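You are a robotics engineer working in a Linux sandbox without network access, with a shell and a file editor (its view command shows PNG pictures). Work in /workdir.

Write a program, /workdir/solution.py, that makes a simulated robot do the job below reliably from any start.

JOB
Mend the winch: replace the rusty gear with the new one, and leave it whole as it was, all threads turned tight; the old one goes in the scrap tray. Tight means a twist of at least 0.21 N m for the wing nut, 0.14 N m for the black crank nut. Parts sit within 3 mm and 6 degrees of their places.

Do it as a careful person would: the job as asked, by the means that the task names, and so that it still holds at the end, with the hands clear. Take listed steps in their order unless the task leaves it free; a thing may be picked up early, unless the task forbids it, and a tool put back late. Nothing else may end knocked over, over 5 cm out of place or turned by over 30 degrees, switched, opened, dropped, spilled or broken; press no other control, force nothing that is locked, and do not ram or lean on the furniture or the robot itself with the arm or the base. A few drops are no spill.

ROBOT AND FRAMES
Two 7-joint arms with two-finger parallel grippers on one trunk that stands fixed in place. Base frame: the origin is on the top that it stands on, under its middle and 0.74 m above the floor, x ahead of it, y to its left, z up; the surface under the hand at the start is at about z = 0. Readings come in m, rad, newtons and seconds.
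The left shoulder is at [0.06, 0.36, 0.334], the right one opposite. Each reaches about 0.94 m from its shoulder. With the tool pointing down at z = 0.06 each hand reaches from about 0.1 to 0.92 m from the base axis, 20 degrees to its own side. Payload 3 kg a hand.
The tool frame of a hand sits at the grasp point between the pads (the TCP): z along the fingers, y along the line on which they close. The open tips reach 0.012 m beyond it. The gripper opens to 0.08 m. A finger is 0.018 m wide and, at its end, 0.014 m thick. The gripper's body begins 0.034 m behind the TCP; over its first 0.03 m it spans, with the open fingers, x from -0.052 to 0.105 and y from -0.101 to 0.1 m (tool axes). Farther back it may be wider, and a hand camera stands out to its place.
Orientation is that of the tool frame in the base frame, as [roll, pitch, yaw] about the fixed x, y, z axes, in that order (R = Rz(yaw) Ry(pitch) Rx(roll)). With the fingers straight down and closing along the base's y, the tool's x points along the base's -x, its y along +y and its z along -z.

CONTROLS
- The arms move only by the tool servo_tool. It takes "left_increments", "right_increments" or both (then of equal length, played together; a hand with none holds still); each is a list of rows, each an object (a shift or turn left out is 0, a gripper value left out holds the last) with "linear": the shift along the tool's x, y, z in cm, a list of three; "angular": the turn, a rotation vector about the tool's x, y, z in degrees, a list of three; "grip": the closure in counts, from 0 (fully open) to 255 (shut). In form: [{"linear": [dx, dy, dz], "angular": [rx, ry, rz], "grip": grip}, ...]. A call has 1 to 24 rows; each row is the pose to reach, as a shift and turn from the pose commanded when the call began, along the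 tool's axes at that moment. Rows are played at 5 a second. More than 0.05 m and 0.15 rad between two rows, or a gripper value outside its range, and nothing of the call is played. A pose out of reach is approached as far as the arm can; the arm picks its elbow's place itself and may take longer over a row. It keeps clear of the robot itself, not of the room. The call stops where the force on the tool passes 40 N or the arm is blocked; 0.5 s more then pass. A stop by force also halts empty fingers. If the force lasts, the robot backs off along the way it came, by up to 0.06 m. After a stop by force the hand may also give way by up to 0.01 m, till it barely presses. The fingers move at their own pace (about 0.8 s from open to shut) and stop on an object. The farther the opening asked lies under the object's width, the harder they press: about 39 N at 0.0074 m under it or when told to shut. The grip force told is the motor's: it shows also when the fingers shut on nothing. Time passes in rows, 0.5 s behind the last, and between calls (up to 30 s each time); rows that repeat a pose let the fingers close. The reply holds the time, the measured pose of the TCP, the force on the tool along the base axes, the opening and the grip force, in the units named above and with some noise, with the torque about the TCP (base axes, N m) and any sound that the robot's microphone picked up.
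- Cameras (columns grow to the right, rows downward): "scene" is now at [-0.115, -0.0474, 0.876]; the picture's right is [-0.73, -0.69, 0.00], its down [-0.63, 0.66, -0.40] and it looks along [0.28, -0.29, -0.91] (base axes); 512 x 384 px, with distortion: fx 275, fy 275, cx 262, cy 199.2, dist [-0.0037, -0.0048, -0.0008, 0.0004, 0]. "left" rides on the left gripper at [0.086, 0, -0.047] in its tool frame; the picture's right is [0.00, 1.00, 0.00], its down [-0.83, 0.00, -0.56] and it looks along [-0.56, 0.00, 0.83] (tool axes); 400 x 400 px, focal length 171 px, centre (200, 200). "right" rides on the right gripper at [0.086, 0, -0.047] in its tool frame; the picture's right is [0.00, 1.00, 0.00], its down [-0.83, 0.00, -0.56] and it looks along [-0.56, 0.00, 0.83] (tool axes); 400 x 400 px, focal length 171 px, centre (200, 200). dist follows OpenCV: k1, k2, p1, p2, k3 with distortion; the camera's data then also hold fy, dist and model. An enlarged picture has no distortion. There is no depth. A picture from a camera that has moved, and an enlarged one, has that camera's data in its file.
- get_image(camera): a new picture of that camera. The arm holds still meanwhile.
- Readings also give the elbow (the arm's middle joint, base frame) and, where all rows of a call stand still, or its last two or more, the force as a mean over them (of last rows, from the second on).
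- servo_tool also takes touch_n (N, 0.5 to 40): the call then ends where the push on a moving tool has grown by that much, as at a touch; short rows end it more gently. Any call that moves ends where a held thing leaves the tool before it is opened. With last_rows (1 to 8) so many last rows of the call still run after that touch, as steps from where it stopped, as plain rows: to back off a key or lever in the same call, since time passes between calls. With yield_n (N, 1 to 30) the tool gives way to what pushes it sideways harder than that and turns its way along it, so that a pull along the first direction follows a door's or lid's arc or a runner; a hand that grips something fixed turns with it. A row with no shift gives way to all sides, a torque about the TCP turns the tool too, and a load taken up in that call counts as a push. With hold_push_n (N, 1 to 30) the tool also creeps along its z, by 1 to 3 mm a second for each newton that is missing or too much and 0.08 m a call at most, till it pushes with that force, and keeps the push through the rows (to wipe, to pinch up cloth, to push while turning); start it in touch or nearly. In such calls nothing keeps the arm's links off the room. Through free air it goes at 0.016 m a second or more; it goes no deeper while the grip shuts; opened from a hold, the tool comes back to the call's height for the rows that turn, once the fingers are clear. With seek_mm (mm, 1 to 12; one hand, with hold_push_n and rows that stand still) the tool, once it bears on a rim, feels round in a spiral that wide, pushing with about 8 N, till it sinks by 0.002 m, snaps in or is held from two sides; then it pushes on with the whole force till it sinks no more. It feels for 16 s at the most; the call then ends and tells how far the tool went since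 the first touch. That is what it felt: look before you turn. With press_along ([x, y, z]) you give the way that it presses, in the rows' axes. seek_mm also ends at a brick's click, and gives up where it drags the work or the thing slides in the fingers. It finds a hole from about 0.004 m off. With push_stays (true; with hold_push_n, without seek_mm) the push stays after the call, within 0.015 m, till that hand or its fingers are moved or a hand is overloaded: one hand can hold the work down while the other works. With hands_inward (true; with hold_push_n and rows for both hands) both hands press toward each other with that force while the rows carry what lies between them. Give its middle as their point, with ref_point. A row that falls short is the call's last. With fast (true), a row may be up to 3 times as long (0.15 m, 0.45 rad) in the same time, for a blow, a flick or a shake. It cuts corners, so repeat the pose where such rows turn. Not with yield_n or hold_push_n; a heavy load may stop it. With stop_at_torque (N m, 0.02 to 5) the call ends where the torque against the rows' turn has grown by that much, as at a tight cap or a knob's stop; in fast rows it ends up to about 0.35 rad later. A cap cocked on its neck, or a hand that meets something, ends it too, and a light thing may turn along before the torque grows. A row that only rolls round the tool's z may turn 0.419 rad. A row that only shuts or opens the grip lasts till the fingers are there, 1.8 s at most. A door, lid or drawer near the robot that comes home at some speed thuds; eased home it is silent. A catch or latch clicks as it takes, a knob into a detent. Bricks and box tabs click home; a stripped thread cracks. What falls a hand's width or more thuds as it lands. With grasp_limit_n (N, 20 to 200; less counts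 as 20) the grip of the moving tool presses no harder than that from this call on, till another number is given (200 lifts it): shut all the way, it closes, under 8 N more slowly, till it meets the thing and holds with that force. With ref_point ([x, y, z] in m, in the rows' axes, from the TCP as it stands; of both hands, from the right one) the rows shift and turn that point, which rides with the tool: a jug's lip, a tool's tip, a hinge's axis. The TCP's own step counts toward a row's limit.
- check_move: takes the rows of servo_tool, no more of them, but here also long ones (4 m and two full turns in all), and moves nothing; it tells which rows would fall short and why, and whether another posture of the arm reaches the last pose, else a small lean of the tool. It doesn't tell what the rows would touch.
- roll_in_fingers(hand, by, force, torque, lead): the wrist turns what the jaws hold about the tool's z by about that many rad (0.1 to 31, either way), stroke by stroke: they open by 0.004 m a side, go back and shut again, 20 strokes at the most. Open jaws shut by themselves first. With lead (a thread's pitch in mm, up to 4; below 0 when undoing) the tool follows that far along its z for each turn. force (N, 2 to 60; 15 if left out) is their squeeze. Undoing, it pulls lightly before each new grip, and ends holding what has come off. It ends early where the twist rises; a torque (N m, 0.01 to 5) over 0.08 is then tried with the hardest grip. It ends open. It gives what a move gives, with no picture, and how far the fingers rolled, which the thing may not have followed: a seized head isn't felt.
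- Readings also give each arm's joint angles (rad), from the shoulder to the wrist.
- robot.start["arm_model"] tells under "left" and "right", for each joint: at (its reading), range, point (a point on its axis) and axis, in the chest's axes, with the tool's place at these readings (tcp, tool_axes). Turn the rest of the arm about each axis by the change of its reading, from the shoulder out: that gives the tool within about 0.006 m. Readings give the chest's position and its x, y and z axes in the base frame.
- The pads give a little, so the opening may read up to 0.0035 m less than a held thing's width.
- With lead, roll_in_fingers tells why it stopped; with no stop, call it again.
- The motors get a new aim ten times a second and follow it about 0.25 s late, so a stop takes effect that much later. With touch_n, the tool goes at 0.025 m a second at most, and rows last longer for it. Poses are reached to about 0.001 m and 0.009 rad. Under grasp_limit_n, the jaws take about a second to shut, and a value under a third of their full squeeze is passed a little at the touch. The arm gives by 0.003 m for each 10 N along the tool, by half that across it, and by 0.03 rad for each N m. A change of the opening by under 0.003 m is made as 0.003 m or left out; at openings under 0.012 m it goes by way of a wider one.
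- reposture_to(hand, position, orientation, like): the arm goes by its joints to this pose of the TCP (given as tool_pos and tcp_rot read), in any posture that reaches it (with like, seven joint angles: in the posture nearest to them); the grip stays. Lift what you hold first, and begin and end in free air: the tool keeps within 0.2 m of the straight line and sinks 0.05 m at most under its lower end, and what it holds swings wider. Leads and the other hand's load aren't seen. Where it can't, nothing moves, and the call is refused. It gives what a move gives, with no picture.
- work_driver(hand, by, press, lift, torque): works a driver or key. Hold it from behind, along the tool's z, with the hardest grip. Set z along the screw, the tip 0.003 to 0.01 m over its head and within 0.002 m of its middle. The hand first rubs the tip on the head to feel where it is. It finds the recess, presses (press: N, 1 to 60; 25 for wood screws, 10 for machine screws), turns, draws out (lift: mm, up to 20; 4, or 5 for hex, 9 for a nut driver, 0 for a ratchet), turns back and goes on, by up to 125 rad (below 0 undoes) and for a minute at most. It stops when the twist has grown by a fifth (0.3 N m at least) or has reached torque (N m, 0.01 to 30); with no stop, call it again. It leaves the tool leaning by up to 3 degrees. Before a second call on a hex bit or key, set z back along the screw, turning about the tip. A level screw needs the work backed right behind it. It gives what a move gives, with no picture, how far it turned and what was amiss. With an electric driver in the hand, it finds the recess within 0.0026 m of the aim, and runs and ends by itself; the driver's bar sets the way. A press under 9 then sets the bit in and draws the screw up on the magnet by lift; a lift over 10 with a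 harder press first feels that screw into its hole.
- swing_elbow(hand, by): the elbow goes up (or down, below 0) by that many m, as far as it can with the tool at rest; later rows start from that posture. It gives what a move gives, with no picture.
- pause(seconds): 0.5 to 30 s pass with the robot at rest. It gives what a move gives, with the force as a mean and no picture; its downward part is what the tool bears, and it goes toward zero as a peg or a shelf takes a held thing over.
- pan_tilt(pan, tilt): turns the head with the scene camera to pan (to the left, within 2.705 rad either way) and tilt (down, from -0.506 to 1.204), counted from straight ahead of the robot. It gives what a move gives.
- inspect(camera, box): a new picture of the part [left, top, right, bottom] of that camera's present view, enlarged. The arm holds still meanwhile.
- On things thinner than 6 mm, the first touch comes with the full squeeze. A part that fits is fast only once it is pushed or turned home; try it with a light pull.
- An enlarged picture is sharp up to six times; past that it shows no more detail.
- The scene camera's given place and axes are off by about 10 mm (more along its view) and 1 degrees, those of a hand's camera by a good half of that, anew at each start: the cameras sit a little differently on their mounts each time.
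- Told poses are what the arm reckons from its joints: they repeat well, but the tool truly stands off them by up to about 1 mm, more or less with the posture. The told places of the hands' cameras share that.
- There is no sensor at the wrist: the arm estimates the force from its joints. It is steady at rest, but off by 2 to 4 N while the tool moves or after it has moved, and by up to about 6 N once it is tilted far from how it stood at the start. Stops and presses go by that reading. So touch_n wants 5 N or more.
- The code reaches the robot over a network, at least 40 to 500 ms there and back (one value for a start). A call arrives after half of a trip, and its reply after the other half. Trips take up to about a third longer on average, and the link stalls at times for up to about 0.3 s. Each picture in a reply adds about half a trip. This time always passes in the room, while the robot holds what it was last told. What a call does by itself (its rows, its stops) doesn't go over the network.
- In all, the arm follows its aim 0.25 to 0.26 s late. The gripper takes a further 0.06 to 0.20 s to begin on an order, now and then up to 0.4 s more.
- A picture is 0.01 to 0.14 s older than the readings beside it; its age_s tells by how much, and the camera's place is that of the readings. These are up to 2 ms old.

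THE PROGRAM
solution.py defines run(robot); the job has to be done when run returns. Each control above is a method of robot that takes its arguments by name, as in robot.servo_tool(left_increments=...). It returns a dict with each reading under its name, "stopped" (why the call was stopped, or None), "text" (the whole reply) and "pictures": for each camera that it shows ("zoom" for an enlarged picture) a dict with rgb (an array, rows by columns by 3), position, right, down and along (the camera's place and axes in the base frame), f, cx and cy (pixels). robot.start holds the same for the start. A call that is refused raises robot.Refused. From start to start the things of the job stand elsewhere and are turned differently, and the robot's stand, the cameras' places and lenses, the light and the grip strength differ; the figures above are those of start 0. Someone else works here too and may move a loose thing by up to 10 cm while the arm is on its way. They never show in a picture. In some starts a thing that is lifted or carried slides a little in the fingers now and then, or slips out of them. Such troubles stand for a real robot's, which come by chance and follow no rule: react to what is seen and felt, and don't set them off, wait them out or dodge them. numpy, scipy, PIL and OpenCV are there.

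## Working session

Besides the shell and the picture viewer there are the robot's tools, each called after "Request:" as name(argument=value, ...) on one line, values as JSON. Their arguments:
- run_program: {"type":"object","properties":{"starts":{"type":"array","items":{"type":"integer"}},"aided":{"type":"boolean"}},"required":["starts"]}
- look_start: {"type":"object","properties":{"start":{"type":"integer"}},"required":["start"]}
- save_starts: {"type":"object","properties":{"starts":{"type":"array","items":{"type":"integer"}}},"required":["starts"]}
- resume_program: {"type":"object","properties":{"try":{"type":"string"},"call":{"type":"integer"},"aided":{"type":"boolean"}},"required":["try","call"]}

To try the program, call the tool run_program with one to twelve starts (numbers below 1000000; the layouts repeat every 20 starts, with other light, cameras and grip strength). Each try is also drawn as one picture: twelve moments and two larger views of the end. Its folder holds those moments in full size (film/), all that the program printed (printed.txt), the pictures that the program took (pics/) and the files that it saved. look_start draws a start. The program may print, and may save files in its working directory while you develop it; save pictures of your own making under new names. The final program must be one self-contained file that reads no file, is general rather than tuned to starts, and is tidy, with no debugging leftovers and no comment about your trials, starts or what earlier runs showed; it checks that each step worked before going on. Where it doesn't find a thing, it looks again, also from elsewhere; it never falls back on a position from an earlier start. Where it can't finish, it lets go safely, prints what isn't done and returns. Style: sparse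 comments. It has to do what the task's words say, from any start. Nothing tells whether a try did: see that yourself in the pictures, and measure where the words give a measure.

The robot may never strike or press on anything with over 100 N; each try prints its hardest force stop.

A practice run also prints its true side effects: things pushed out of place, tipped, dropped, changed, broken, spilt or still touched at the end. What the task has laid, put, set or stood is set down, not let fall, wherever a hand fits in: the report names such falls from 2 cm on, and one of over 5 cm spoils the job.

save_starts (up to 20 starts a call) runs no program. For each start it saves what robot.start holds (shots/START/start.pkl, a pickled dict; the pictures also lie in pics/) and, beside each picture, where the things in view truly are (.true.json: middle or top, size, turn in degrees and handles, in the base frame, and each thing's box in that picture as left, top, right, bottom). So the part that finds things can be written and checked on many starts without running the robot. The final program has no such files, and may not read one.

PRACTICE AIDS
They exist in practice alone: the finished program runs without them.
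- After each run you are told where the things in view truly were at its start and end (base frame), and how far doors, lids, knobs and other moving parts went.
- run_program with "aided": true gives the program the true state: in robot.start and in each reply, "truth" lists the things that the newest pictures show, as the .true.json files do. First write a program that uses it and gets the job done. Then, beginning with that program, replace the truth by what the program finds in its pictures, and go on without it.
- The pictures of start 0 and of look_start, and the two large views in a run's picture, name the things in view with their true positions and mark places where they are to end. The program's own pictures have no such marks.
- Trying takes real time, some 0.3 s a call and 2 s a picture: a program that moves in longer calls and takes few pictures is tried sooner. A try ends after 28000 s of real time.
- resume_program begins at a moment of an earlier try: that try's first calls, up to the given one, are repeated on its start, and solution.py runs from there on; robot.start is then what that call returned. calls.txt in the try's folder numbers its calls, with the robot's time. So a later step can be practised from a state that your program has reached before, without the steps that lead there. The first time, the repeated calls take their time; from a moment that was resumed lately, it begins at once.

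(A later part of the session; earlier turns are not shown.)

View /tmp/all.png

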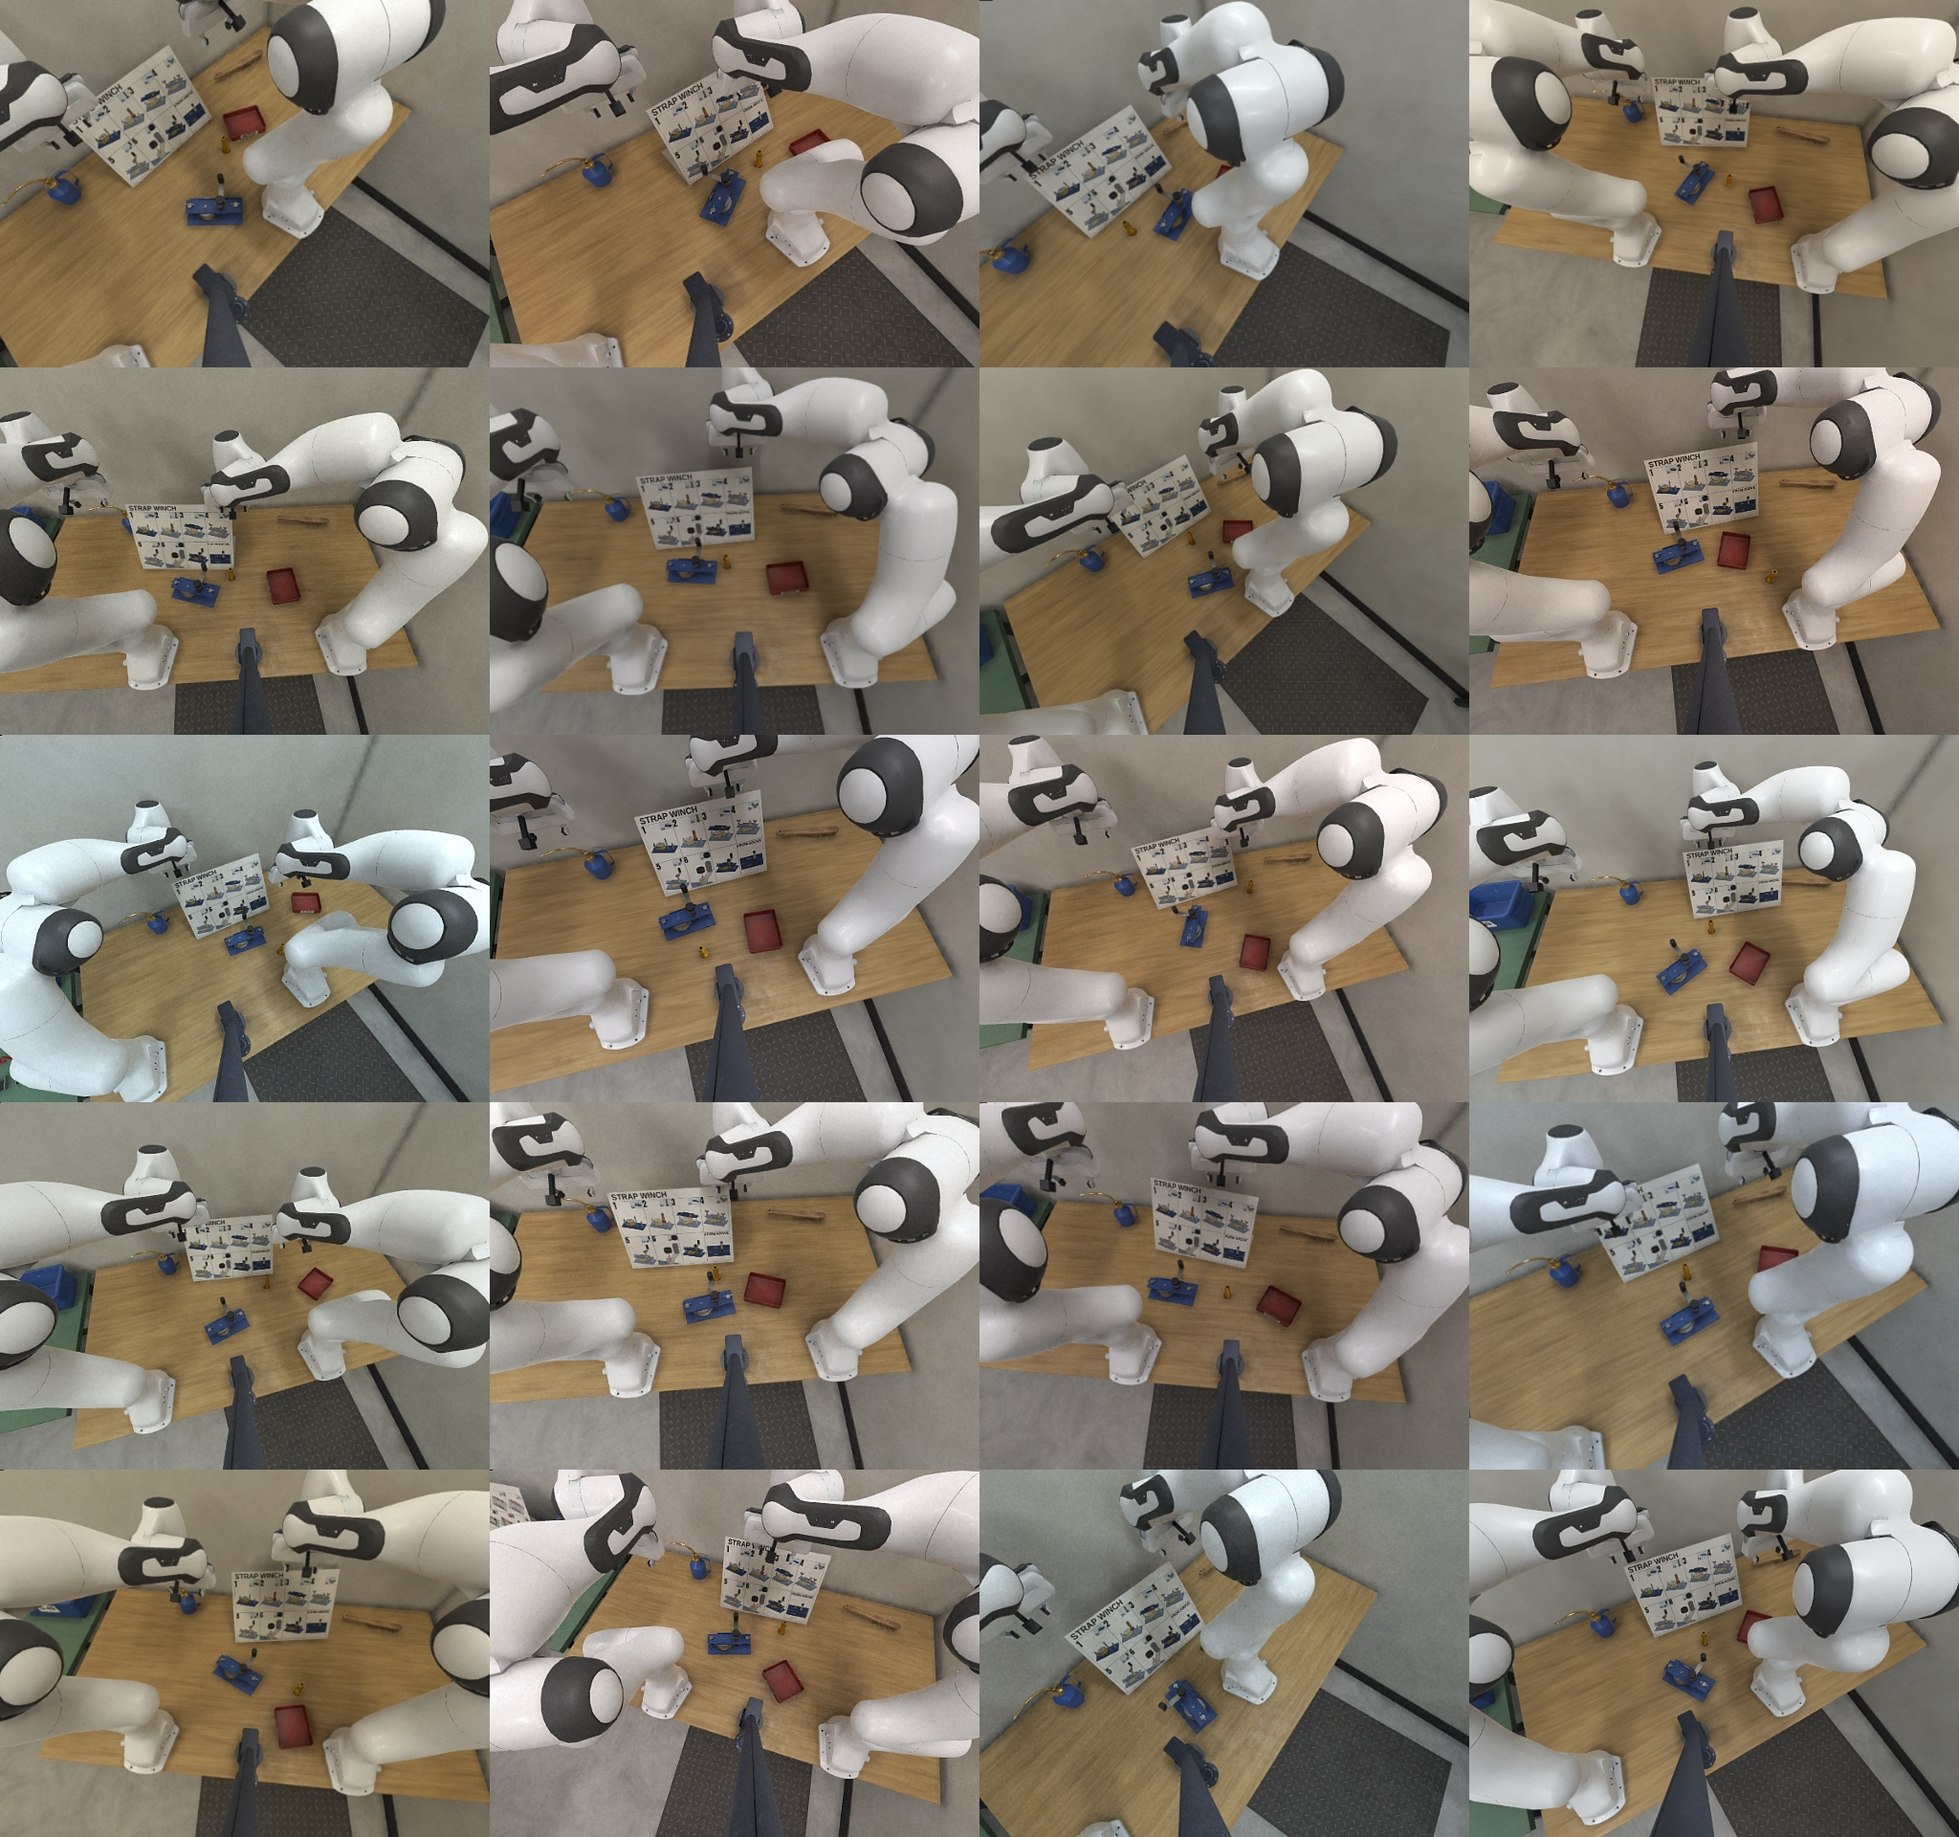

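```bash
cd /workdir; python3 -c "
import json,pickle
for i in range(20):
    th={}
    for c in ['scene','left','right']:
        for t in json.load(open(f'shots/{i}/pics/000_{c}.true.json'))['things']:
            th[(t['name'],tuple(t.get('centre',t.get('top'))))]=t
    d=pickle.load(open(f'shots/{i}/start.pkl','rb'))
    print('---',i,d['left_tool_pos'],d['right_tool_pos'],d['head pan, tilt'], d['chest position'])
    for k,t in sorted(th.items()):
        print('   ',t['name'],t.get('centre',t.get('top')),t['size'],t['yaw'])
"
```

```text
--- 0 [0.4854, -0.0134, 0.3515] [0.4526, -0.4885, 0.378] [-0.812, 1.154] [-0.0001, -0.0002, 0.334]
    black crank nut [0.18, -0.188, 0.108] [0.03, 0.03, 0.016] -136.0
    leaflet [0.597, -0.23, 0.133] [0.42, 0.193, 0.265] -87.0
    new gear [0.354, -0.372, 0.044] [0.03, 0.03, 0.087] -142.0
    oil can [0.63, 0.18, 0.093] [0.186, 0.078, 0.186] -75.0
    scrap tray [0.384, -0.506, 0.018] [0.15, 0.12, 0.035] -118.0
    winch cover plate [0.201, -0.168, 0.06] [0.184, 0.052, 0.012] -136.0
    winch crank [0.204, -0.214, 0.106] [0.029, 0.102, 0.048] -136.0
    winch frame [0.201, -0.168, 0.055] [0.19, 0.1, 0.11] -136.0
    winch scrap [0.384, -0.506, 0.004] [0.144, 0.114] -118.0
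    wing nut [0.146, -0.221, 0.067] [0.033, 0.015, 0.019] -136.0
    wing nut [0.255, -0.115, 0.067] [0.033, 0.015, 0.019] -136.0
--- 1 [0.481, -0.0646, 0.3709] [0.3633, -0.4033, 0.3322] [-0.613, 1.105] [-0.0001, 0.0, 0.3339]
    black crank nut [0.277, -0.25, 0.108] [0.03, 0.03, 0.016] -57.0
    leaflet [0.491, -0.352, 0.133] [0.42, 0.193, 0.265] -85.0
    new gear [0.308, -0.413, 0.044] [0.03, 0.03, 0.087] 23.0
    oil can [0.58, 0.13, 0.093] [0.186, 0.078, 0.186] -75.0
    rusty gear [0.277, -0.25, 0.056] [0.03, 0.03, 0.087] -57.0
    scrap tray [0.237, -0.622, 0.018] [0.15, 0.12, 0.035] -93.0
    winch cover plate [0.261, -0.226, 0.06] [0.184, 0.052, 0.012] -57.0
    winch crank [0.307, -0.23, 0.106] [0.029, 0.102, 0.048] -57.0
    winch frame [0.261, -0.226, 0.055] [0.19, 0.1, 0.11] -57.0
    winch scrap [0.237, -0.622, 0.004] [0.144, 0.114] -93.0
    wing nut [0.22, -0.162, 0.067] [0.033, 0.015, 0.019] -57.0
    wing nut [0.303, -0.289, 0.067] [0.033, 0.015, 0.019] -57.0
--- 2 [0.598, -0.0904, 0.3287] [0.4083, -0.557, 0.304] [-0.939, 1.009] [0.0001, 0.0001, 0.334]
    black crank nut [0.318, -0.343, 0.108] [0.03, 0.03, 0.016] -79.0
    leaflet [0.594, -0.271, 0.133] [0.42, 0.193, 0.265] -92.0
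    new gear [0.402, -0.164, 0.044] [0.03, 0.03, 0.087] 114.0
    oil can [0.63, 0.18, 0.093] [0.186, 0.078, 0.186] -75.0
    rusty gear [0.318, -0.343, 0.056] [0.03, 0.03, 0.087] -79.0
    scrap tray [0.232, -0.55, 0.018] [0.15, 0.12, 0.035] -71.0
    winch cover plate [0.313, -0.315, 0.06] [0.184, 0.052, 0.012] -79.0
    winch crank [0.353, -0.337, 0.106] [0.029, 0.102, 0.048] -79.0
    winch frame [0.313, -0.315, 0.055] [0.19, 0.1, 0.11] -79.0
    winch scrap [0.232, -0.55, 0.004] [0.144, 0.114] -71.0
    wing nut [0.298, -0.24, 0.067] [0.033, 0.015, 0.019] -79.0
    wing nut [0.327, -0.39, 0.067] [0.033, 0.015, 0.019] -79.0
    wire brush [0.62, -0.72, 0.02] [0.266, 0.03, 0.04] -98.0
--- 3 [0.5075, 0.4401, 0.2687] [0.4845, 0.0252, 0.3096] [0.138, 1.154] [-0.0001, -0.0, 0.3339]
    black crank nut [0.321, 0.154, 0.108] [0.03, 0.03, 0.016] -24.0
    leaflet [0.599, 0.17, 0.133] [0.42, 0.193, 0.265] -84.0
    new gear [0.313, 0.014, 0.044] [0.03, 0.03, 0.087] 132.0
    oil can [0.63, 0.58, 0.093] [0.186, 0.078, 0.186] -75.0
    rusty gear [0.321, 0.155, 0.056] [0.03, 0.03, 0.087] -24.0
    scrap tray [0.23, -0.154, 0.018] [0.15, 0.12, 0.035] -162.0
    winch cover plate [0.294, 0.166, 0.06] [0.184, 0.052, 0.012] -24.0
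    winch crank [0.335, 0.187, 0.106] [0.029, 0.102, 0.048] -24.0
    winch frame [0.294, 0.166, 0.055] [0.19, 0.1, 0.11] -24.0
    winch scrap [0.23, -0.154, 0.004] [0.144, 0.114] -162.0
    wing nut [0.364, 0.136, 0.067] [0.033, 0.015, 0.019] -24.0
--- 4 [0.4705, 0.5168, 0.3442] [0.4848, 0.0277, 0.2703] [-0.07, 1.04] [0.0, -0.0, 0.334]
    black crank nut [0.254, 0.185, 0.108] [0.03, 0.03, 0.016] -107.0
    leaflet [0.473, 0.249, 0.133] [0.42, 0.193, 0.265] -94.0
    new gear [0.321, 0.057, 0.044] [0.03, 0.03, 0.087] 31.0
    oil can [0.63, 0.58, 0.093] [0.186, 0.078, 0.186] -75.0
    scrap tray [0.263, -0.165, 0.018] [0.15, 0.12, 0.035] -174.0
    winch cover plate [0.263, 0.213, 0.06] [0.184, 0.052, 0.012] -107.0
    winch crank [0.288, 0.175, 0.106] [0.029, 0.102, 0.048] -107.0
    winch frame [0.263, 0.213, 0.055] [0.19, 0.1, 0.11] -107.0
    winch scrap [0.263, -0.165, 0.004] [0.144, 0.114] -174.0
    wing nut [0.285, 0.286, 0.067] [0.033, 0.015, 0.019] -107.0
--- 5 [0.4152, 0.5352, 0.3676] [0.67, -0.0042, 0.2994] [-0.024, 1.094] [0.0001, 0.0001, 0.3339]
    black crank nut [0.334, 0.167, 0.108] [0.03, 0.03, 0.016] -95.0
    leaflet [0.557, 0.156, 0.133] [0.42, 0.193, 0.265] -86.0
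    new gear [0.358, 0.058, 0.044] [0.03, 0.03, 0.087] 88.0
    oil can [0.63, 0.58, 0.093] [0.186, 0.078, 0.186] -75.0
    rusty gear [0.335, 0.167, 0.056] [0.03, 0.03, 0.087] -95.0
    winch cover plate [0.337, 0.196, 0.06] [0.184, 0.052, 0.012] -95.0
    winch crank [0.37, 0.164, 0.106] [0.029, 0.102, 0.048] -95.0
    winch frame [0.337, 0.196, 0.055] [0.19, 0.1, 0.11] -95.0
    winch scrap [0.291, -0.176, 0.004] [0.144, 0.114] -85.0
    wing nut [0.331, 0.12, 0.067] [0.033, 0.015, 0.019] -95.0
    wing nut [0.343, 0.272, 0.067] [0.033, 0.015, 0.019] -95.0
    wire brush [0.62, -0.32, 0.02] [0.266, 0.03, 0.04] -98.0
--- 6 [0.4848, -0.0228, 0.3195] [0.4262, -0.5147, 0.2927] [-0.703, 1.079] [0.0, -0.0001, 0.3341]
    black crank nut [0.2, -0.224, 0.108] [0.03, 0.03, 0.016] -115.0
    leaflet [0.617, -0.241, 0.133] [0.42, 0.193, 0.265] -89.0
    new gear [0.437, -0.259, 0.044] [0.03, 0.03, 0.087] -150.0
    oil can [0.63, 0.18, 0.093] [0.186, 0.078, 0.186] -75.0
    scrap tray [0.329, -0.464, 0.018] [0.15, 0.12, 0.035] -132.0
    winch cover plate [0.212, -0.198, 0.06] [0.184, 0.052, 0.012] -115.0
    winch crank [0.232, -0.239, 0.106] [0.029, 0.102, 0.048] -115.0
    winch frame [0.212, -0.198, 0.055] [0.19, 0.1, 0.11] -115.0
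    winch scrap [0.329, -0.464, 0.004] [0.144, 0.114] -132.0
    wire brush [0.62, -0.72, 0.02] [0.266, 0.03, 0.04] -98.0
--- 7 [0.5354, 0.4187, 0.2714] [0.6677, -0.1661, 0.2817] [-0.129, 1.121] [-0.0, -0.0, 0.3339]
    black crank nut [0.331, 0.077, 0.108] [0.03, 0.03, 0.016] -76.0
    leaflet [0.556, -0.039, 0.133] [0.42, 0.193, 0.265] -83.0
    new gear [0.181, -0.246, 0.044] [0.03, 0.03, 0.087] -129.0
    oil can [0.63, 0.38, 0.093] [0.186, 0.078, 0.186] -75.0
    rusty gear [0.331, 0.077, 0.056] [0.03, 0.03, 0.087] -76.0
    scrap tray [0.317, -0.123, 0.018] [0.15, 0.12, 0.035] 164.0
    winch cover plate [0.324, 0.105, 0.06] [0.184, 0.052, 0.012] -76.0
    winch crank [0.365, 0.085, 0.106] [0.029, 0.102, 0.048] -76.0
    winch frame [0.324, 0.105, 0.055] [0.19, 0.1, 0.11] -76.0
    winch scrap [0.317, -0.123, 0.004] [0.144, 0.114] 164.0
    wing nut [0.306, 0.179, 0.067] [0.033, 0.015, 0.019] -76.0
    wing nut [0.342, 0.031, 0.067] [0.033, 0.015, 0.019] -76.0
--- 8 [0.6254, -0.0401, 0.2815] [0.3619, -0.45, 0.2742] [-0.489, 1.037] [0.0, -0.0002, 0.334]
    black crank nut [0.313, -0.236, 0.108] [0.03, 0.03, 0.016] -95.0
    leaflet [0.528, -0.206, 0.133] [0.42, 0.193, 0.265] -90.0
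    new gear [0.185, -0.333, 0.044] [0.03, 0.03, 0.087] 71.0
    oil can [0.58, 0.18, 0.093] [0.186, 0.078, 0.186] -75.0
    rusty gear [0.314, -0.236, 0.056] [0.03, 0.03, 0.087] -95.0
    scrap tray [0.367, -0.605, 0.018] [0.15, 0.12, 0.035] -118.0
    winch cover plate [0.316, -0.207, 0.06] [0.184, 0.052, 0.012] -95.0
    winch crank [0.349, -0.239, 0.106] [0.029, 0.102, 0.048] -95.0
    winch frame [0.316, -0.208, 0.055] [0.19, 0.1, 0.11] -95.0
    winch scrap [0.367, -0.605, 0.004] [0.144, 0.114] -118.0
    wing nut [0.309, -0.283, 0.067] [0.033, 0.015, 0.019] -95.0
    wire brush [0.57, -0.72, 0.02] [0.266, 0.03, 0.04] -98.0
--- 9 [0.5168, 0.4088, 0.3026] [0.5792, -0.1233, 0.2958] [-0.244, 1.204] [-0.0, 0.0, 0.3341]
    black crank nut [0.294, 0.067, 0.108] [0.03, 0.03, 0.016] -83.0
    leaflet [0.52, -0.038, 0.133] [0.42, 0.193, 0.265] -86.0
    new gear [0.148, 0.059, 0.044] [0.03, 0.03, 0.087] -73.0
    oil can [0.58, 0.43, 0.093] [0.186, 0.078, 0.186] -75.0
    rusty gear [0.294, 0.068, 0.056] [0.03, 0.03, 0.087] -83.0
    winch cover plate [0.29, 0.096, 0.06] [0.184, 0.052, 0.012] -83.0
    winch crank [0.329, 0.072, 0.106] [0.029, 0.102, 0.048] -83.0
    winch frame [0.29, 0.096, 0.055] [0.19, 0.1, 0.11] -83.0
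    winch scrap [0.182, -0.165, 0.004] [0.144, 0.114] -3.0
    wing nut [0.28, 0.172, 0.067] [0.033, 0.015, 0.019] -83.0
    wing nut [0.3, 0.021, 0.067] [0.033, 0.015, 0.019] -83.0
--- 10 [0.5991, 0.3045, 0.3718] [0.5634, -0.2111, 0.2727] [-0.23, 1.129] [-0.0001, 0.0001, 0.3341]
    black crank nut [0.367, 0.04, 0.108] [0.03, 0.03, 0.016] -21.0
    leaflet [0.601, 0.009, 0.133] [0.42, 0.193, 0.265] -83.0
    new gear [0.476, -0.262, 0.044] [0.03, 0.03, 0.087] -30.0
    oil can [0.63, 0.38, 0.093] [0.186, 0.078, 0.186] -75.0
    winch cover plate [0.34, 0.05, 0.06] [0.184, 0.052, 0.012] -21.0
    winch crank [0.38, 0.073, 0.106] [0.029, 0.102, 0.048] -21.0
    winch frame [0.34, 0.05, 0.055] [0.19, 0.1, 0.11] -21.0
    winch scrap [0.151, -0.19, 0.004] [0.144, 0.114] 154.0
    wire brush [0.62, -0.52, 0.02] [0.266, 0.03, 0.04] -98.0
--- 11 [0.483, 0.4672, 0.3316] [0.6674, -0.0458, 0.2706] [-0.106, 1.044] [-0.0001, 0.0001, 0.3339]
    black crank nut [0.252, 0.093, 0.108] [0.03, 0.03, 0.016] -56.0
    leaflet [0.592, -0.148, 0.133] [0.42, 0.193, 0.265] -86.0
    new gear [0.408, -0.019, 0.044] [0.03, 0.03, 0.087] -113.0
    oil can [0.63, 0.38, 0.093] [0.186, 0.078, 0.186] -75.0
    winch cover plate [0.236, 0.117, 0.06] [0.184, 0.052, 0.012] -56.0
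    winch crank [0.281, 0.113, 0.106] [0.029, 0.102, 0.048] -56.0
    winch frame [0.236, 0.117, 0.055] [0.19, 0.1, 0.11] -56.0
    winch scrap [0.233, -0.161, 0.004] [0.144, 0.114] -38.0
    wing nut [0.194, 0.181, 0.067] [0.033, 0.015, 0.019] -56.0
    wing nut [0.278, 0.054, 0.067] [0.033, 0.015, 0.019] -56.0
--- 12 [0.5123, 0.0818, 0.3467] [0.4054, -0.3213, 0.2897] [-0.25, 1.072] [0.0001, -0.0, 0.3342]
    black crank nut [0.247, -0.013, 0.108] [0.03, 0.03, 0.016] -75.0
    leaflet [0.59, -0.085, 0.133] [0.42, 0.193, 0.265] -98.0
    new gear [0.397, -0.225, 0.044] [0.03, 0.03, 0.087] 94.0
    oil can [0.63, 0.28, 0.093] [0.186, 0.078, 0.186] -75.0
    scrap tray [0.342, -0.468, 0.018] [0.15, 0.12, 0.035] -58.0
    winch cover plate [0.239, 0.015, 0.06] [0.184, 0.052, 0.012] -75.0
    winch crank [0.281, -0.004, 0.106] [0.029, 0.102, 0.048] -75.0
    winch frame [0.239, 0.015, 0.055] [0.19, 0.1, 0.11] -75.0
    winch scrap [0.342, -0.468, 0.004] [0.144, 0.114] -58.0
--- 13 [0.495, 0.4541, 0.3261] [0.5313, -0.0292, 0.2779] [-0.077, 1.182] [0.0, -0.0001, 0.334]
    black crank nut [0.218, 0.056, 0.108] [0.03, 0.03, 0.016] -80.0
    leaflet [0.501, 0.188, 0.133] [0.42, 0.193, 0.265] -89.0
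    new gear [0.339, 0.052, 0.044] [0.03, 0.03, 0.087] -90.0
    oil can [0.63, 0.58, 0.093] [0.186, 0.078, 0.186] -75.0
    scrap tray [0.262, -0.136, 0.018] [0.15, 0.12, 0.035] 72.0
    winch cover plate [0.213, 0.085, 0.06] [0.184, 0.052, 0.012] -80.0
    winch crank [0.253, 0.062, 0.106] [0.029, 0.102, 0.048] -80.0
    winch frame [0.213, 0.085, 0.055] [0.19, 0.1, 0.11] -80.0
    winch scrap [0.262, -0.136, 0.004] [0.144, 0.114] 72.0
    wing nut [0.201, 0.16, 0.067] [0.033, 0.015, 0.019] -80.0
    wing nut [0.226, 0.01, 0.067] [0.033, 0.015, 0.019] -80.0
    wire brush [0.62, -0.32, 0.02] [0.266, 0.03, 0.04] -98.0
--- 14 [0.4549, 0.5128, 0.3771] [0.5559, 0.0657, 0.3426] [0.086, 1.154] [0.0001, 0.0, 0.334]
    black crank nut [0.277, 0.23, 0.108] [0.03, 0.03, 0.016] -96.0
    leaflet [0.545, 0.156, 0.133] [0.42, 0.193, 0.265] -99.0
    new gear [0.279, 0.032, 0.044] [0.03, 0.03, 0.087] -66.0
    oil can [0.63, 0.58, 0.093] [0.186, 0.078, 0.186] -75.0
    rusty gear [0.277, 0.23, 0.056] [0.03, 0.03, 0.087] -96.0
    winch cover plate [0.28, 0.259, 0.06] [0.184, 0.052, 0.012] -96.0
    winch crank [0.312, 0.226, 0.106] [0.029, 0.102, 0.048] -96.0
    winch frame [0.28, 0.259, 0.055] [0.19, 0.1, 0.11] -96.0
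    winch scrap [0.246, -0.18, 0.004] [0.144, 0.114] -118.0
    wing nut [0.272, 0.184, 0.067] [0.033, 0.015, 0.019] -96.0
    wing nut [0.289, 0.335, 0.067] [0.033, 0.015, 0.019] -96.0
--- 15 [0.5228, -0.0378, 0.277] [0.4655, -0.4948, 0.3115] [-0.541, 1.101] [-0.0001, 0.0, 0.334]
    black crank nut [0.251, -0.151, 0.108] [0.03, 0.03, 0.016] -87.0
    leaflet [0.608, -0.185, 0.133] [0.42, 0.193, 0.265] -90.0
    new gear [0.415, -0.196, 0.044] [0.03, 0.03, 0.087] 175.0
    oil can [0.63, 0.23, 0.093] [0.186, 0.078, 0.186] -75.0
    rusty gear [0.251, -0.151, 0.056] [0.03, 0.03, 0.087] -87.0
    scrap tray [0.291, -0.532, 0.018] [0.15, 0.12, 0.035] -129.0
    winch cover plate [0.249, -0.122, 0.06] [0.184, 0.052, 0.012] -87.0
    winch crank [0.286, -0.149, 0.106] [0.029, 0.102, 0.048] -87.0
    winch frame [0.249, -0.122, 0.055] [0.19, 0.1, 0.11] -87.0
    winch scrap [0.291, -0.532, 0.004] [0.144, 0.114] -129.0
    wing nut [0.245, -0.046, 0.067] [0.033, 0.015, 0.019] -87.0
    wing nut [0.254, -0.197, 0.067] [0.033, 0.015, 0.019] -87.0
    wire brush [0.62, -0.67, 0.02] [0.266, 0.03, 0.04] -98.0
--- 16 [0.4673, 0.2539, 0.3006] [0.5429, -0.1183, 0.3631] [0.103, 1.096] [0.0001, -0.0, 0.3339]
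    black crank nut [0.292, 0.048, 0.108] [0.03, 0.03, 0.016] -118.0
    leaflet [0.589, -0.09, 0.133] [0.42, 0.193, 0.265] -81.0
    new gear [0.255, -0.175, 0.044] [0.03, 0.03, 0.087] -40.0
    oil can [0.63, 0.38, 0.093] [0.186, 0.078, 0.186] -75.0
    winch cover plate [0.305, 0.074, 0.06] [0.184, 0.052, 0.012] -118.0
    winch crank [0.323, 0.032, 0.106] [0.029, 0.102, 0.048] -118.0
    winch frame [0.305, 0.074, 0.055] [0.19, 0.1, 0.11] -118.0
    winch scrap [0.112, -0.153, 0.004] [0.144, 0.114] -169.0
    wing nut [0.27, 0.007, 0.067] [0.033, 0.015, 0.019] -118.0
    wing nut [0.34, 0.141, 0.067] [0.033, 0.015, 0.019] -118.0
--- 17 [0.3197, 0.4721, 0.3705] [0.4793, 0.075, 0.3637] [0.302, 1.192] [-0.0001, 0.0001, 0.3341]
    black crank nut [0.305, 0.151, 0.108] [0.03, 0.03, 0.016] -73.0
    leaflet [0.585, 0.08, 0.133] [0.42, 0.193, 0.265] -86.0
    new gear [0.429, -0.031, 0.044] [0.03, 0.03, 0.087] 134.0
    rusty gear [0.305, 0.151, 0.056] [0.03, 0.03, 0.087] -73.0
    winch cover plate [0.297, 0.178, 0.06] [0.184, 0.052, 0.012] -73.0
    winch crank [0.339, 0.161, 0.106] [0.029, 0.102, 0.048] -73.0
    winch frame [0.297, 0.178, 0.055] [0.19, 0.1, 0.11] -73.0
    winch scrap [0.194, -0.086, 0.004] [0.144, 0.114] -137.0
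    wing nut [0.274, 0.251, 0.067] [0.033, 0.015, 0.019] -73.0
    wing nut [0.319, 0.106, 0.067] [0.033, 0.015, 0.019] -73.0
--- 18 [0.485, -0.0157, 0.3747] [0.4555, -0.4939, 0.3063] [-0.932, 1.133] [0.0001, 0.0001, 0.334]
    black crank nut [0.15, -0.147, 0.108] [0.03, 0.03, 0.016] -10.0
    leaflet [0.413, -0.246, 0.133] [0.42, 0.193, 0.265] -95.0
    oil can [0.48, 0.13, 0.093] [0.186, 0.078, 0.186] -75.0
    winch cover plate [0.121, -0.142, 0.06] [0.184, 0.052, 0.012] -10.0
    winch crank [0.156, -0.113, 0.106] [0.029, 0.102, 0.048] -10.0
    winch frame [0.121, -0.142, 0.055] [0.19, 0.1, 0.11] -10.0
    wing nut [0.047, -0.128, 0.067] [0.033, 0.015, 0.019] -10.0
    wing nut [0.196, -0.156, 0.067] [0.033, 0.015, 0.019] -10.0
    wire brush [0.47, -0.77, 0.02] [0.266, 0.03, 0.04] -98.0
--- 19 [0.5565, -0.0601, 0.3424] [0.3903, -0.4937, 0.2915] [-0.485, 1.161] [-0.0001, 0.0001, 0.3339]
    black crank nut [0.182, -0.083, 0.108] [0.03, 0.03, 0.016] -148.0
    leaflet [0.532, -0.236, 0.133] [0.42, 0.193, 0.265] -94.0
    new gear [0.327, -0.199, 0.044] [0.03, 0.03, 0.087] -50.0
    oil can [0.58, 0.18, 0.093] [0.186, 0.078, 0.186] -75.0
    scrap tray [0.279, -0.416, 0.018] [0.15, 0.12, 0.035] -48.0
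    winch cover plate [0.207, -0.067, 0.06] [0.184, 0.052, 0.012] -148.0
    winch crank [0.201, -0.113, 0.106] [0.029, 0.102, 0.048] -148.0
    winch frame [0.207, -0.067, 0.055] [0.19, 0.1, 0.11] -148.0
    winch scrap [0.279, -0.416, 0.004] [0.144, 0.114] -48.0
    wing nut [0.142, -0.108, 0.067] [0.033, 0.015, 0.019] -148.0
    wing nut [0.271, -0.027, 0.067] [0.033, 0.015, 0.019] -148.0
    wire brush [0.57, -0.72, 0.02] [0.266, 0.03, 0.04] -98.0
```

```bash
mkdir -p /workdir/dev; cd /workdir; cat > dev/base.py <<'EOF'
import math
import numpy as np
import cv2
from scipy.spatial.transform import Rotation as Rot


def down(yaw):
    c, s = math.cos(yaw), math.sin(yaw)
    return np.array([[-c, -s, 0], [-s, c, 0], [0, 0, -1.0]])


class Arm:
    def __init__(self, robot, side):
        self.robot, self.side = robot, side
        self.take(robot.start)
        self.p, self.R = self.mp.copy(), self.mR.copy()

    def take(self, r):
        s = self.side
        self.last = r
        if s + '_tool_pos' in r:
            self.mp = np.array(r[s + '_tool_pos'], float)
            self.mR = Rot.from_euler('xyz', r[s + '_tcp_rot']).as_matrix()
            self.f = np.array(r[s + '_ft_force'], float)
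            self.t = np.array(r[s + '_wrist_torque'], float)
            self.w = r[s + '_width']
        return r

    def rows(self, poses, grip=None):
        out = []
        for p, R in poses:
            row = dict(linear=[float(v) for v in self.R.T @ (p - self.p) * 100],
                       angular=[float(v) for v in np.degrees(Rot.from_matrix(self.R.T @ R).as_rotvec())])
            if grip is not None:
                row['grip'] = grip
            out.append(row)
        return out

    def go(self, p=None, R=None, grip=None, step=0.04, turn=0.14, hold=0, **kw):
        p = self.p if p is None else np.array(p, float)
        R = self.R if R is None else R
        rv = Rot.from_matrix(self.R.T @ R).as_rotvec()
        n = max(1, math.ceil(np.linalg.norm(p - self.p) / step), math.ceil(np.linalg.norm(rv) / turn))
        poses = [(self.p + (p - self.p) * k / n, self.R @ Rot.from_rotvec(rv * k / n).as_matrix()) for k in range(1, n + 1)]
        poses += [poses[-1]] * hold
        for i in range(0, len(poses), 20):
            part = poses[i:i + 20]
            r = self.take(self.robot.servo_tool(**{self.side + '_increments': self.rows(part, grip)}, **kw))
            if r['stopped']:
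                self.p, self.R = self.mp.copy(), self.mR.copy()
                return r
            self.p, self.R = part[-1]
        return r
EOF
cat dev/base.py > solution.py; cat >> solution.py <<'EOF'

def run(robot):
    T = {t['name']: t for t in robot.start['truth']}
    print(robot.start['truth'])
    L, Rr = Arm(robot, 'left'), Arm(robot, 'right')
    r = robot.inspect(camera='scene', box=[140, 90, 290, 200])
    print(r['text'], list(r.keys()), {k: v for k, v in r['pictures']['zoom'].items() if k != 'rgb'}, r['pictures']['zoom']['rgb'].shape)
    robot.inspect(camera='scene', box=[150, 110, 215, 160])
    robot.inspect(camera='scene', box=[210, 105, 280, 160])
    robot.inspect(camera='scene', box=[150, 145, 220, 195])
    robot.inspect(camera='scene', box=[210, 140, 280, 195])
    robot.inspect(camera='scene', box=[170, 170, 260, 240])
    w = np.array(T['winch frame']['centre'])
    r = L.go([w[0] + 0.02, w[1], 0.36], down(0))
    print(r['text'], list(r['pictures']))
    r = L.go([w[0] - 0.02, w[1], 0.2], down(0))
    print(r['text'], list(r['pictures']))
    r = robot.get_image(camera='left')
    r = robot.inspect(camera='left', box=[100, 50, 300, 250])
    print(r['text'], list(r.keys()), {k: v for k, v in r['pictures']['zoom'].items() if k != 'rgb'}, r['pictures']['zoom']['rgb'].shape)
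    print(r['truth'])
EOF
```

```text
(no output)
```

Request:
run_program(starts=[5], aided=true)

```text
start 5: the program ran to its end; ended at 5 s after 10 calls; force stops 0; side effects: none; picture: runs/003_start5/film.png
truly, at the start (base frame, m): winch frame middle [0.337, 0.196, 0.055], turned -95.0 degrees; new gear middle [0.358, 0.058, 0.044], turned 88.0 degrees; winch cover plate middle [0.337, 0.196, 0.06], turned -95.0 degrees; winch crank middle [0.37, 0.164, 0.106], turned -95.0 degrees; wing nut middle [0.343, 0.272, 0.067], turned -95.0 degrees; wing nut middle [0.331, 0.12, 0.067], turned -95.0 degrees; black crank nut middle [0.334, 0.167, 0.108], turned -95.0 degrees; rusty gear middle [0.335, 0.167, 0.056], turned -95.0 degrees; winch scrap top [0.291, -0.176, 0.004], turned -85.0 degrees; leaflet middle [0.557, 0.156, 0.133], turned -86.0 degrees; oil can middle [0.63, 0.58, 0.093], turned -75.0 degrees; wire brush middle [0.62, -0.32, 0.02], turned -98.0 degrees
truly, at the end (base frame, m): winch frame middle [0.337, 0.196, 0.055], turned -95.0 degrees; new gear middle [0.358, 0.058, 0.044], turned 88.0 degrees; winch cover plate middle [0.337, 0.196, 0.06], turned -95.0 degrees; winch crank middle [0.37, 0.164, 0.106], turned -95.0 degrees; wing nut middle [0.343, 0.272, 0.067], turned -95.0 degrees; wing nut middle [0.331, 0.12, 0.067], turned -95.0 degrees; black crank nut middle [0.334, 0.167, 0.108], turned -95.0 degrees; rusty gear middle [0.335, 0.167, 0.056], turned -95.0 degrees; winch scrap top [0.291, -0.176, 0.004], turned -85.0 degrees; leaflet middle [0.557, 0.156, 0.133], turned -86.0 degrees; scrap tray middle [0.291, -0.176, 0.018], turned -85.0 degrees; wire brush middle [0.62, -0.32, 0.02], turned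 -98.0 degrees
0, 3.14]
right_ft_force: [0.8, 0.6, 0.3]
right_wrist_torque: [-0.07, 0.01, 0.06]
right_width: 0.08
right_grasp_force: 0.0
right_joint angles: [0.489, 0.527, 0.052, 1.407, -0.028, 1.208, 0.545]
right_elbow: [0.2609, -0.248, 0.5661]
left joints allow a turn about the tool's z of: [5.061, -2.269]
chest position: [0.0001, 0.0001, 0.3339]
chest axes: [[1.0, 0.0, 0.0], [0.0, 1.0, 0.0], [0.0, 0.0, 1.0]]
head pan, tilt: [-0.024, 1.094] []
2.00 times; it has an f, cx and cy of its own ['stopped', 'text', '2.00 times; it has an f, cx and cy of its own', 'truth', 'pictures'] {'position': array([0.2318, 0.1957, 0.2477]), 'right': array([-0.   ,  1.   ,  0.001]), 'down': array([ 8.277e-01, -6.000e-04,  5.613e-01]), 'along': array([ 0.5613,  0.0009, -0.8277]), 'f': 341.4, 'cx': 200.0, 'cy': 300.0, 'age_s': 0.021} (400, 400, 3)
[{'name': 'winch frame', 'centre': [0.337, 0.196, 0.055], 'size': [0.19, 0.1, 0.11], 'yaw': -95.0, 'tilt': 0, 'foot_top_z': [0.0, 0.11]}, {'name': 'new gear', 'centre': [0.358, 0.058, 0.044], 'size': [0.03, 0.03, 0.087], 'yaw': 88.0, 'tilt': 0, 'foot_top_z': [0.0, 0.087]}, {'name': 'winch cover plate', 'centre': [0.337, 0.196, 0.06], 'size': [0.184, 0.052, 0.012], 'yaw': -95.0, 'tilt': 0, 'foot_top_z': [0.054, 0.066]}, {'name': 'winch crank', 'centre': [0.37, 0.164, 0.106], 'size': [0.029, 0.102, 0.048], 'yaw': -95.0, 'tilt': 2, 'foot_top_z': [0.08, 0.132]}, {'name': 'wing nut', 'centre': [0.343, 0.272, 0.067], 'size': [0.033, 0.015, 0.019], 'yaw': -95.0, 'tilt': 0, 'foot_top_z': [0.058, 0.077]}, {'name': 'wing nut', 'centre': [0.331, 0.12, 0.067], 'size': [0.033, 0.015, 0.019], 'yaw': -95.0, 'tilt': 0, 'foot_top_z': [0.058, 0.077]}, {'name': 'black crank nut', 'centre': [0.334, 0.167, 0.108], 'size': [0.03, 0.03, 0.016], 'yaw': -95.0, 'tilt': 0,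 'foot_top_z': [0.1, 0.116]}, {'name': 'rusty gear', 'centre': [0.335, 0.167, 0.056], 'size': [0.03, 0.03, 0.087], 'yaw': -95.0, 'tilt': 0, 'foot_top_z': [0.012, 0.099]}, {'name': 'winch scrap', 'top': [0.291, -0.176, 0.004], 'size': [0.144, 0.114], 'yaw': -85.0}, {'name': 'leaflet', 'centre': [0.557, 0.156, 0.133], 'size': [0.42, 0.193, 0.265], 'yaw': -86.0, 'tilt': 0, 'foot_top_z': [0.0, 0.265]}, {'name': 'scrap tray', 'centre': [0.291, -0.176, 0.018], 'size': [0.15, 0.12, 0.035], 'yaw': -85.0, 'tilt': 0, 'foot_top_z': [0.0, 0.035]}, {'name': 'wire brush', 'centre': [0.62, -0.32, 0.02], 'size': [0.266, 0.03, 0.04], 'yaw': -98.0, 'tilt': 0, 'foot_top_z': [0.0, 0.04], 'handles': [[0.631, -0.245, 0.033]]}]
```

```bash
cd /workdir/runs/003_start5; ls -R; cat calls.txt; head -c 5000 printed.txt
```

```text
.:
calls.txt
film
film.png
pics
printed.txt
solution.py

./film:
00_0s.png
01_0s.png
02_0s.png
03_5s.png
04_5s.png
05_5s.png
06_5s.png
07_5s.png
08_5s.png
09_5s.png
10_5s.png
11_5s.png

./pics:
000_left.json
000_left.png
000_right.json
000_right.png
000_scene.json
000_scene.png
001_zoom.json
001_zoom.png
002_zoom.json
002_zoom.png
003_zoom.json
003_zoom.png
004_zoom.json
004_zoom.png
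005_zoom.json
005_zoom.png
006_zoom.json
006_zoom.png
009_left.json
009_left.png
011_zoom.json
011_zoom.png
1 0.1 s inspect
2 0.2 s inspect
3 0.4 s inspect
4 0.6 s inspect
5 0.8 s inspect
6 0.9 s inspect
7 3.4 s servo_tool
8 5.0 s servo_tool
9 5.1 s get_image
10 5.3 s inspect
[{'name': 'winch frame', 'centre': [0.337, 0.196, 0.055], 'size': [0.19, 0.1, 0.11], 'yaw': -95.0, 'tilt': 0, 'foot_top_z': [0.0, 0.11]}, {'name': 'new gear', 'centre': [0.358, 0.058, 0.044], 'size': [0.03, 0.03, 0.087], 'yaw': 88.0, 'tilt': 0, 'foot_top_z': [0.0, 0.087]}, {'name': 'winch cover plate', 'centre': [0.337, 0.196, 0.06], 'size': [0.184, 0.052, 0.012], 'yaw': -95.0, 'tilt': 0, 'foot_top_z': [0.054, 0.066]}, {'name': 'winch crank', 'centre': [0.37, 0.164, 0.106], 'size': [0.029, 0.102, 0.048], 'yaw': -95.0, 'tilt': 2, 'foot_top_z': [0.08, 0.132]}, {'name': 'wing nut', 'centre': [0.343, 0.272, 0.067], 'size': [0.033, 0.015, 0.019], 'yaw': -95.0, 'tilt': 0, 'foot_top_z': [0.058, 0.077]}, {'name': 'wing nut', 'centre': [0.331, 0.12, 0.067], 'size': [0.033, 0.015, 0.019], 'yaw': -95.0, 'tilt': 0, 'foot_top_z': [0.058, 0.077]}, {'name': 'black crank nut', 'centre': [0.334, 0.167, 0.108], 'size': [0.03, 0.03, 0.016], 'yaw': -95.0, 'tilt': 0, 'foot_top_z': [0.1, 0.116]}, {'name': 'rusty gear', 'centre': [0.335, 0.167, 0.056], 'size': [0.03, 0.03, 0.087], 'yaw': -95.0, 'tilt': 0, 'foot_top_z': [0.012, 0.099]}, {'name': 'winch scrap', 'top': [0.291, -0.176, 0.004], 'size': [0.144, 0.114], 'yaw': -85.0}, {'name': 'leaflet', 'centre': [0.557, 0.156, 0.133], 'size': [0.42, 0.193, 0.265], 'yaw': -86.0, 'tilt': 0, 'foot_top_z': [0.0, 0.265]}, {'name': 'oil can', 'centre': [0.63, 0.58, 0.093], 'size': [0.186, 0.078, 0.186], 'yaw': -75.0, 'tilt': 0, 'foot_top_z': [0.0, 0.186], 'handles': [[0.654, 0.492,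 0.06]]}, {'name': 'wire brush', 'centre': [0.62, -0.32, 0.02], 'size': [0.266, 0.03, 0.04], 'yaw': -98.0, 'tilt': 0, 'foot_top_z': [0.0, 0.04], 'handles': [[0.631, -0.245, 0.033]]}]
3.41 times; it has an f, cx and cy of its own ['stopped', 'text', '3.41 times; it has an f, cx and cy of its own', 'truth', 'pictures'] {'position': array([-0.0897, -0.0018,  0.8801]), 'right': array([-0.0249, -0.9997,  0.    ]), 'down': array([-0.8884,  0.0221, -0.4586]), 'along': array([ 0.4584, -0.0114, -0.8887]), 'f': 848.6, 'cx': 416.5, 'cy': 376.8, 'age_s': 0.023} (384, 512, 3)
clock: 3.4
left_tool_pos: [0.3563, 0.1959, 0.3604]
left_tcp_rot: [3.137, 0.0, -3.142]
left_ft_force: [-0.4, 0.8, -0.4]
left_wrist_torque: [-0.02, 0.01, -0.17]
left_width: 0.08
left_grasp_force: 0.1
left_joint angles: [-0.124, -0.805, 0.534, 2.613, 0.387, 1.281, 0.15]
left_elbow: [-0.112, 0.296, 0.604]
right_tool_pos: [0.6699, -0.004, 0.2993]
right_tcp_rot: [3.141, 0.0, 3.14]
right_ft_force: [0.9, 0.6, 0.2]
right_wrist_torque: [-0.09, 0.02, 0.06]
right_width: 0.08
right_grasp_force: 0.0
right_joint angles: [0.489, 0.527, 0.052, 1.407, -0.028, 1.21, 0.545]
right_elbow: [0.2609, -0.248, 0.5661]
left joints allow a turn about the tool's z of: [5.061, -2.269]
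chest position: [0.0001, 0.0001, 0.3339]
chest axes: [[1.0, 0.0, 0.0], [0.0, 1.0, 0.0], [0.0, 0.0, 1.0]]
head pan, tilt: [-0.024, 1.094] []
clock: 5.0
left_tool_pos: [0.3167, 0.1959, 0.2004]
left_tcp_rot: [-3.142, 0.0, 3.141]
left_ft_force: [0.9, -0.8, 0.0]
left_wrist_torque: [0.01, 0.06, -0.14]
left_width: 0.08
left_grasp_force: 0.0
left_joint angles: [-0.019, -0.672, 0.719, 2.957, 0.595, 0.819, 0.148]
left_elbow: [-0.0868, 0.3028, 0.62]
right_tool_pos: [0.6699, -0.004, 0.2995]
right_tcp_rot: [3.141, 0.0, 3.14]
right_ft_force: [0.8, 0.6, 0.3]
right_wrist_torque: [-0.07, 0.01, 0.06]
right_width: 0.08
right_grasp_force: 0.0
right_joint angles: [0.489, 0.527, 0.052, 1.407, -0.028, 1.208, 0.545]
right_elbow: [0.2609, -0.248, 0.5661]
left joints allow a turn about the tool's z of: [5.061, -2.269]
chest position: [0.0001, 0.0001, 0.3339]
chest axes: [[1.0, 0.0, 0.0], [0.0, 1.0, 0.0], [0.0, 0.0, 1.0]]
head pan, tilt: [-0.024, 1.094] []
2.00 times; it has an f, cx and cy of its own ['stopped', 'text', '2.00 times; it has an f, cx and cy of its own', 'truth', 'pictures'] {'position': array([0.2318, 0.1957, 0.2477]), 'right': array([-0.   ,  1.   ,  0.001]), 'down': array([ 8.277e-01, -6.000e-04,  5.613e-01]), 'along': array([ 0.5613,  0.0009, -0.8277]), 'f': 341.4, 'cx': 200.0, 'cy': 300.0, 'age_s': 0.021} (400, 400, 3)
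[{'name': 'winch frame', 'centre': [0.337, 0.196, 0.055], 'size': [0.19, 0.1, 0.11], 'yaw': -95.0, 'tilt': 0, 'foot_top_z': [0.0, 0.11]}, {'name': 'new gear', 'centre': [0.358, 0.058, 0.044], 'size': [0.03, 0.03, 0.087], 'yaw': 88.0, 'tilt': 0, 'foot_top_z': [0.0, 0.087]}, {'name': 'winch cover plate', 'centre': [0.337, 0.196, 0.06], 'size': [0.184, 0.052, 0.012], 'yaw': -95.0, 'tilt': 0, 'foot_top_z': [0.054, 0.066]}, {'name': 'winch crank', 'centre': [0.37, 0.164, 0.106], 'size': [0.029, 0.102, 0.048], 'yaw': -95.0, 'tilt': 2, 'foot_top_z': [0.08, 0.132]}, {'name': 'wing nut', 'centre': [0.343, 0.272, 0.067], 'size': [0.033, 0.015, 0.019], 'yaw': -95.0, 'tilt': 0, 'foot_top_z': [0.058, 0.077]}, {'name': 'wing nut', 'centre': [0.331, 0.12, 0.067], 'size': [0.033, 0.015, 0.019], 'yaw': -95.0, 'tilt': 0, 'foot_top_z': [0.058, 0.077]}, {'name': 'black crank nut', 'centre': [0.334, 0.167, 0.108], 'si
```

```bash
cd /workdir; cat > dev/mont.py <<'EOF'
import sys
from PIL import Image, ImageDraw
# mont.py out cols scale files...
out, cols, sc = sys.argv[1], int(sys.argv[2]), float(sys.argv[3])
ims=[Image.open(f).convert('RGB') for f in sys.argv[4:]]
w=int(max(i.width for i in ims)*sc); h=int(max(i.height for i in ims)*sc)
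rows=(len(ims)+cols-1)//cols
M=Image.new('RGB',(w*cols,h*rows))
for k,i in enumerate(ims):
    i=i.resize((int(i.width*sc),int(i.height*sc)),Image.LANCZOS)
    ImageDraw.Draw(i).text((2,2),'/'.join(sys.argv[4+k].split('/')[-3:]),fill=(255,255,0))
    M.paste(i,((k%cols)*w,(k//cols)*h))
M.save(out)
EOF
cd runs/003_start5/pics; python3 /workdir/dev/mont.py /tmp/a.png 2 1.6 002_zoom.png 003_zoom.png 004_zoom.png 005_zoom.png;  python3 /workdir/dev/mont.py /tmp/b.png 2 1.6 001_zoom.png 006_zoom.png 009_left.png 011_zoom.png
```

```text
(no output)
```

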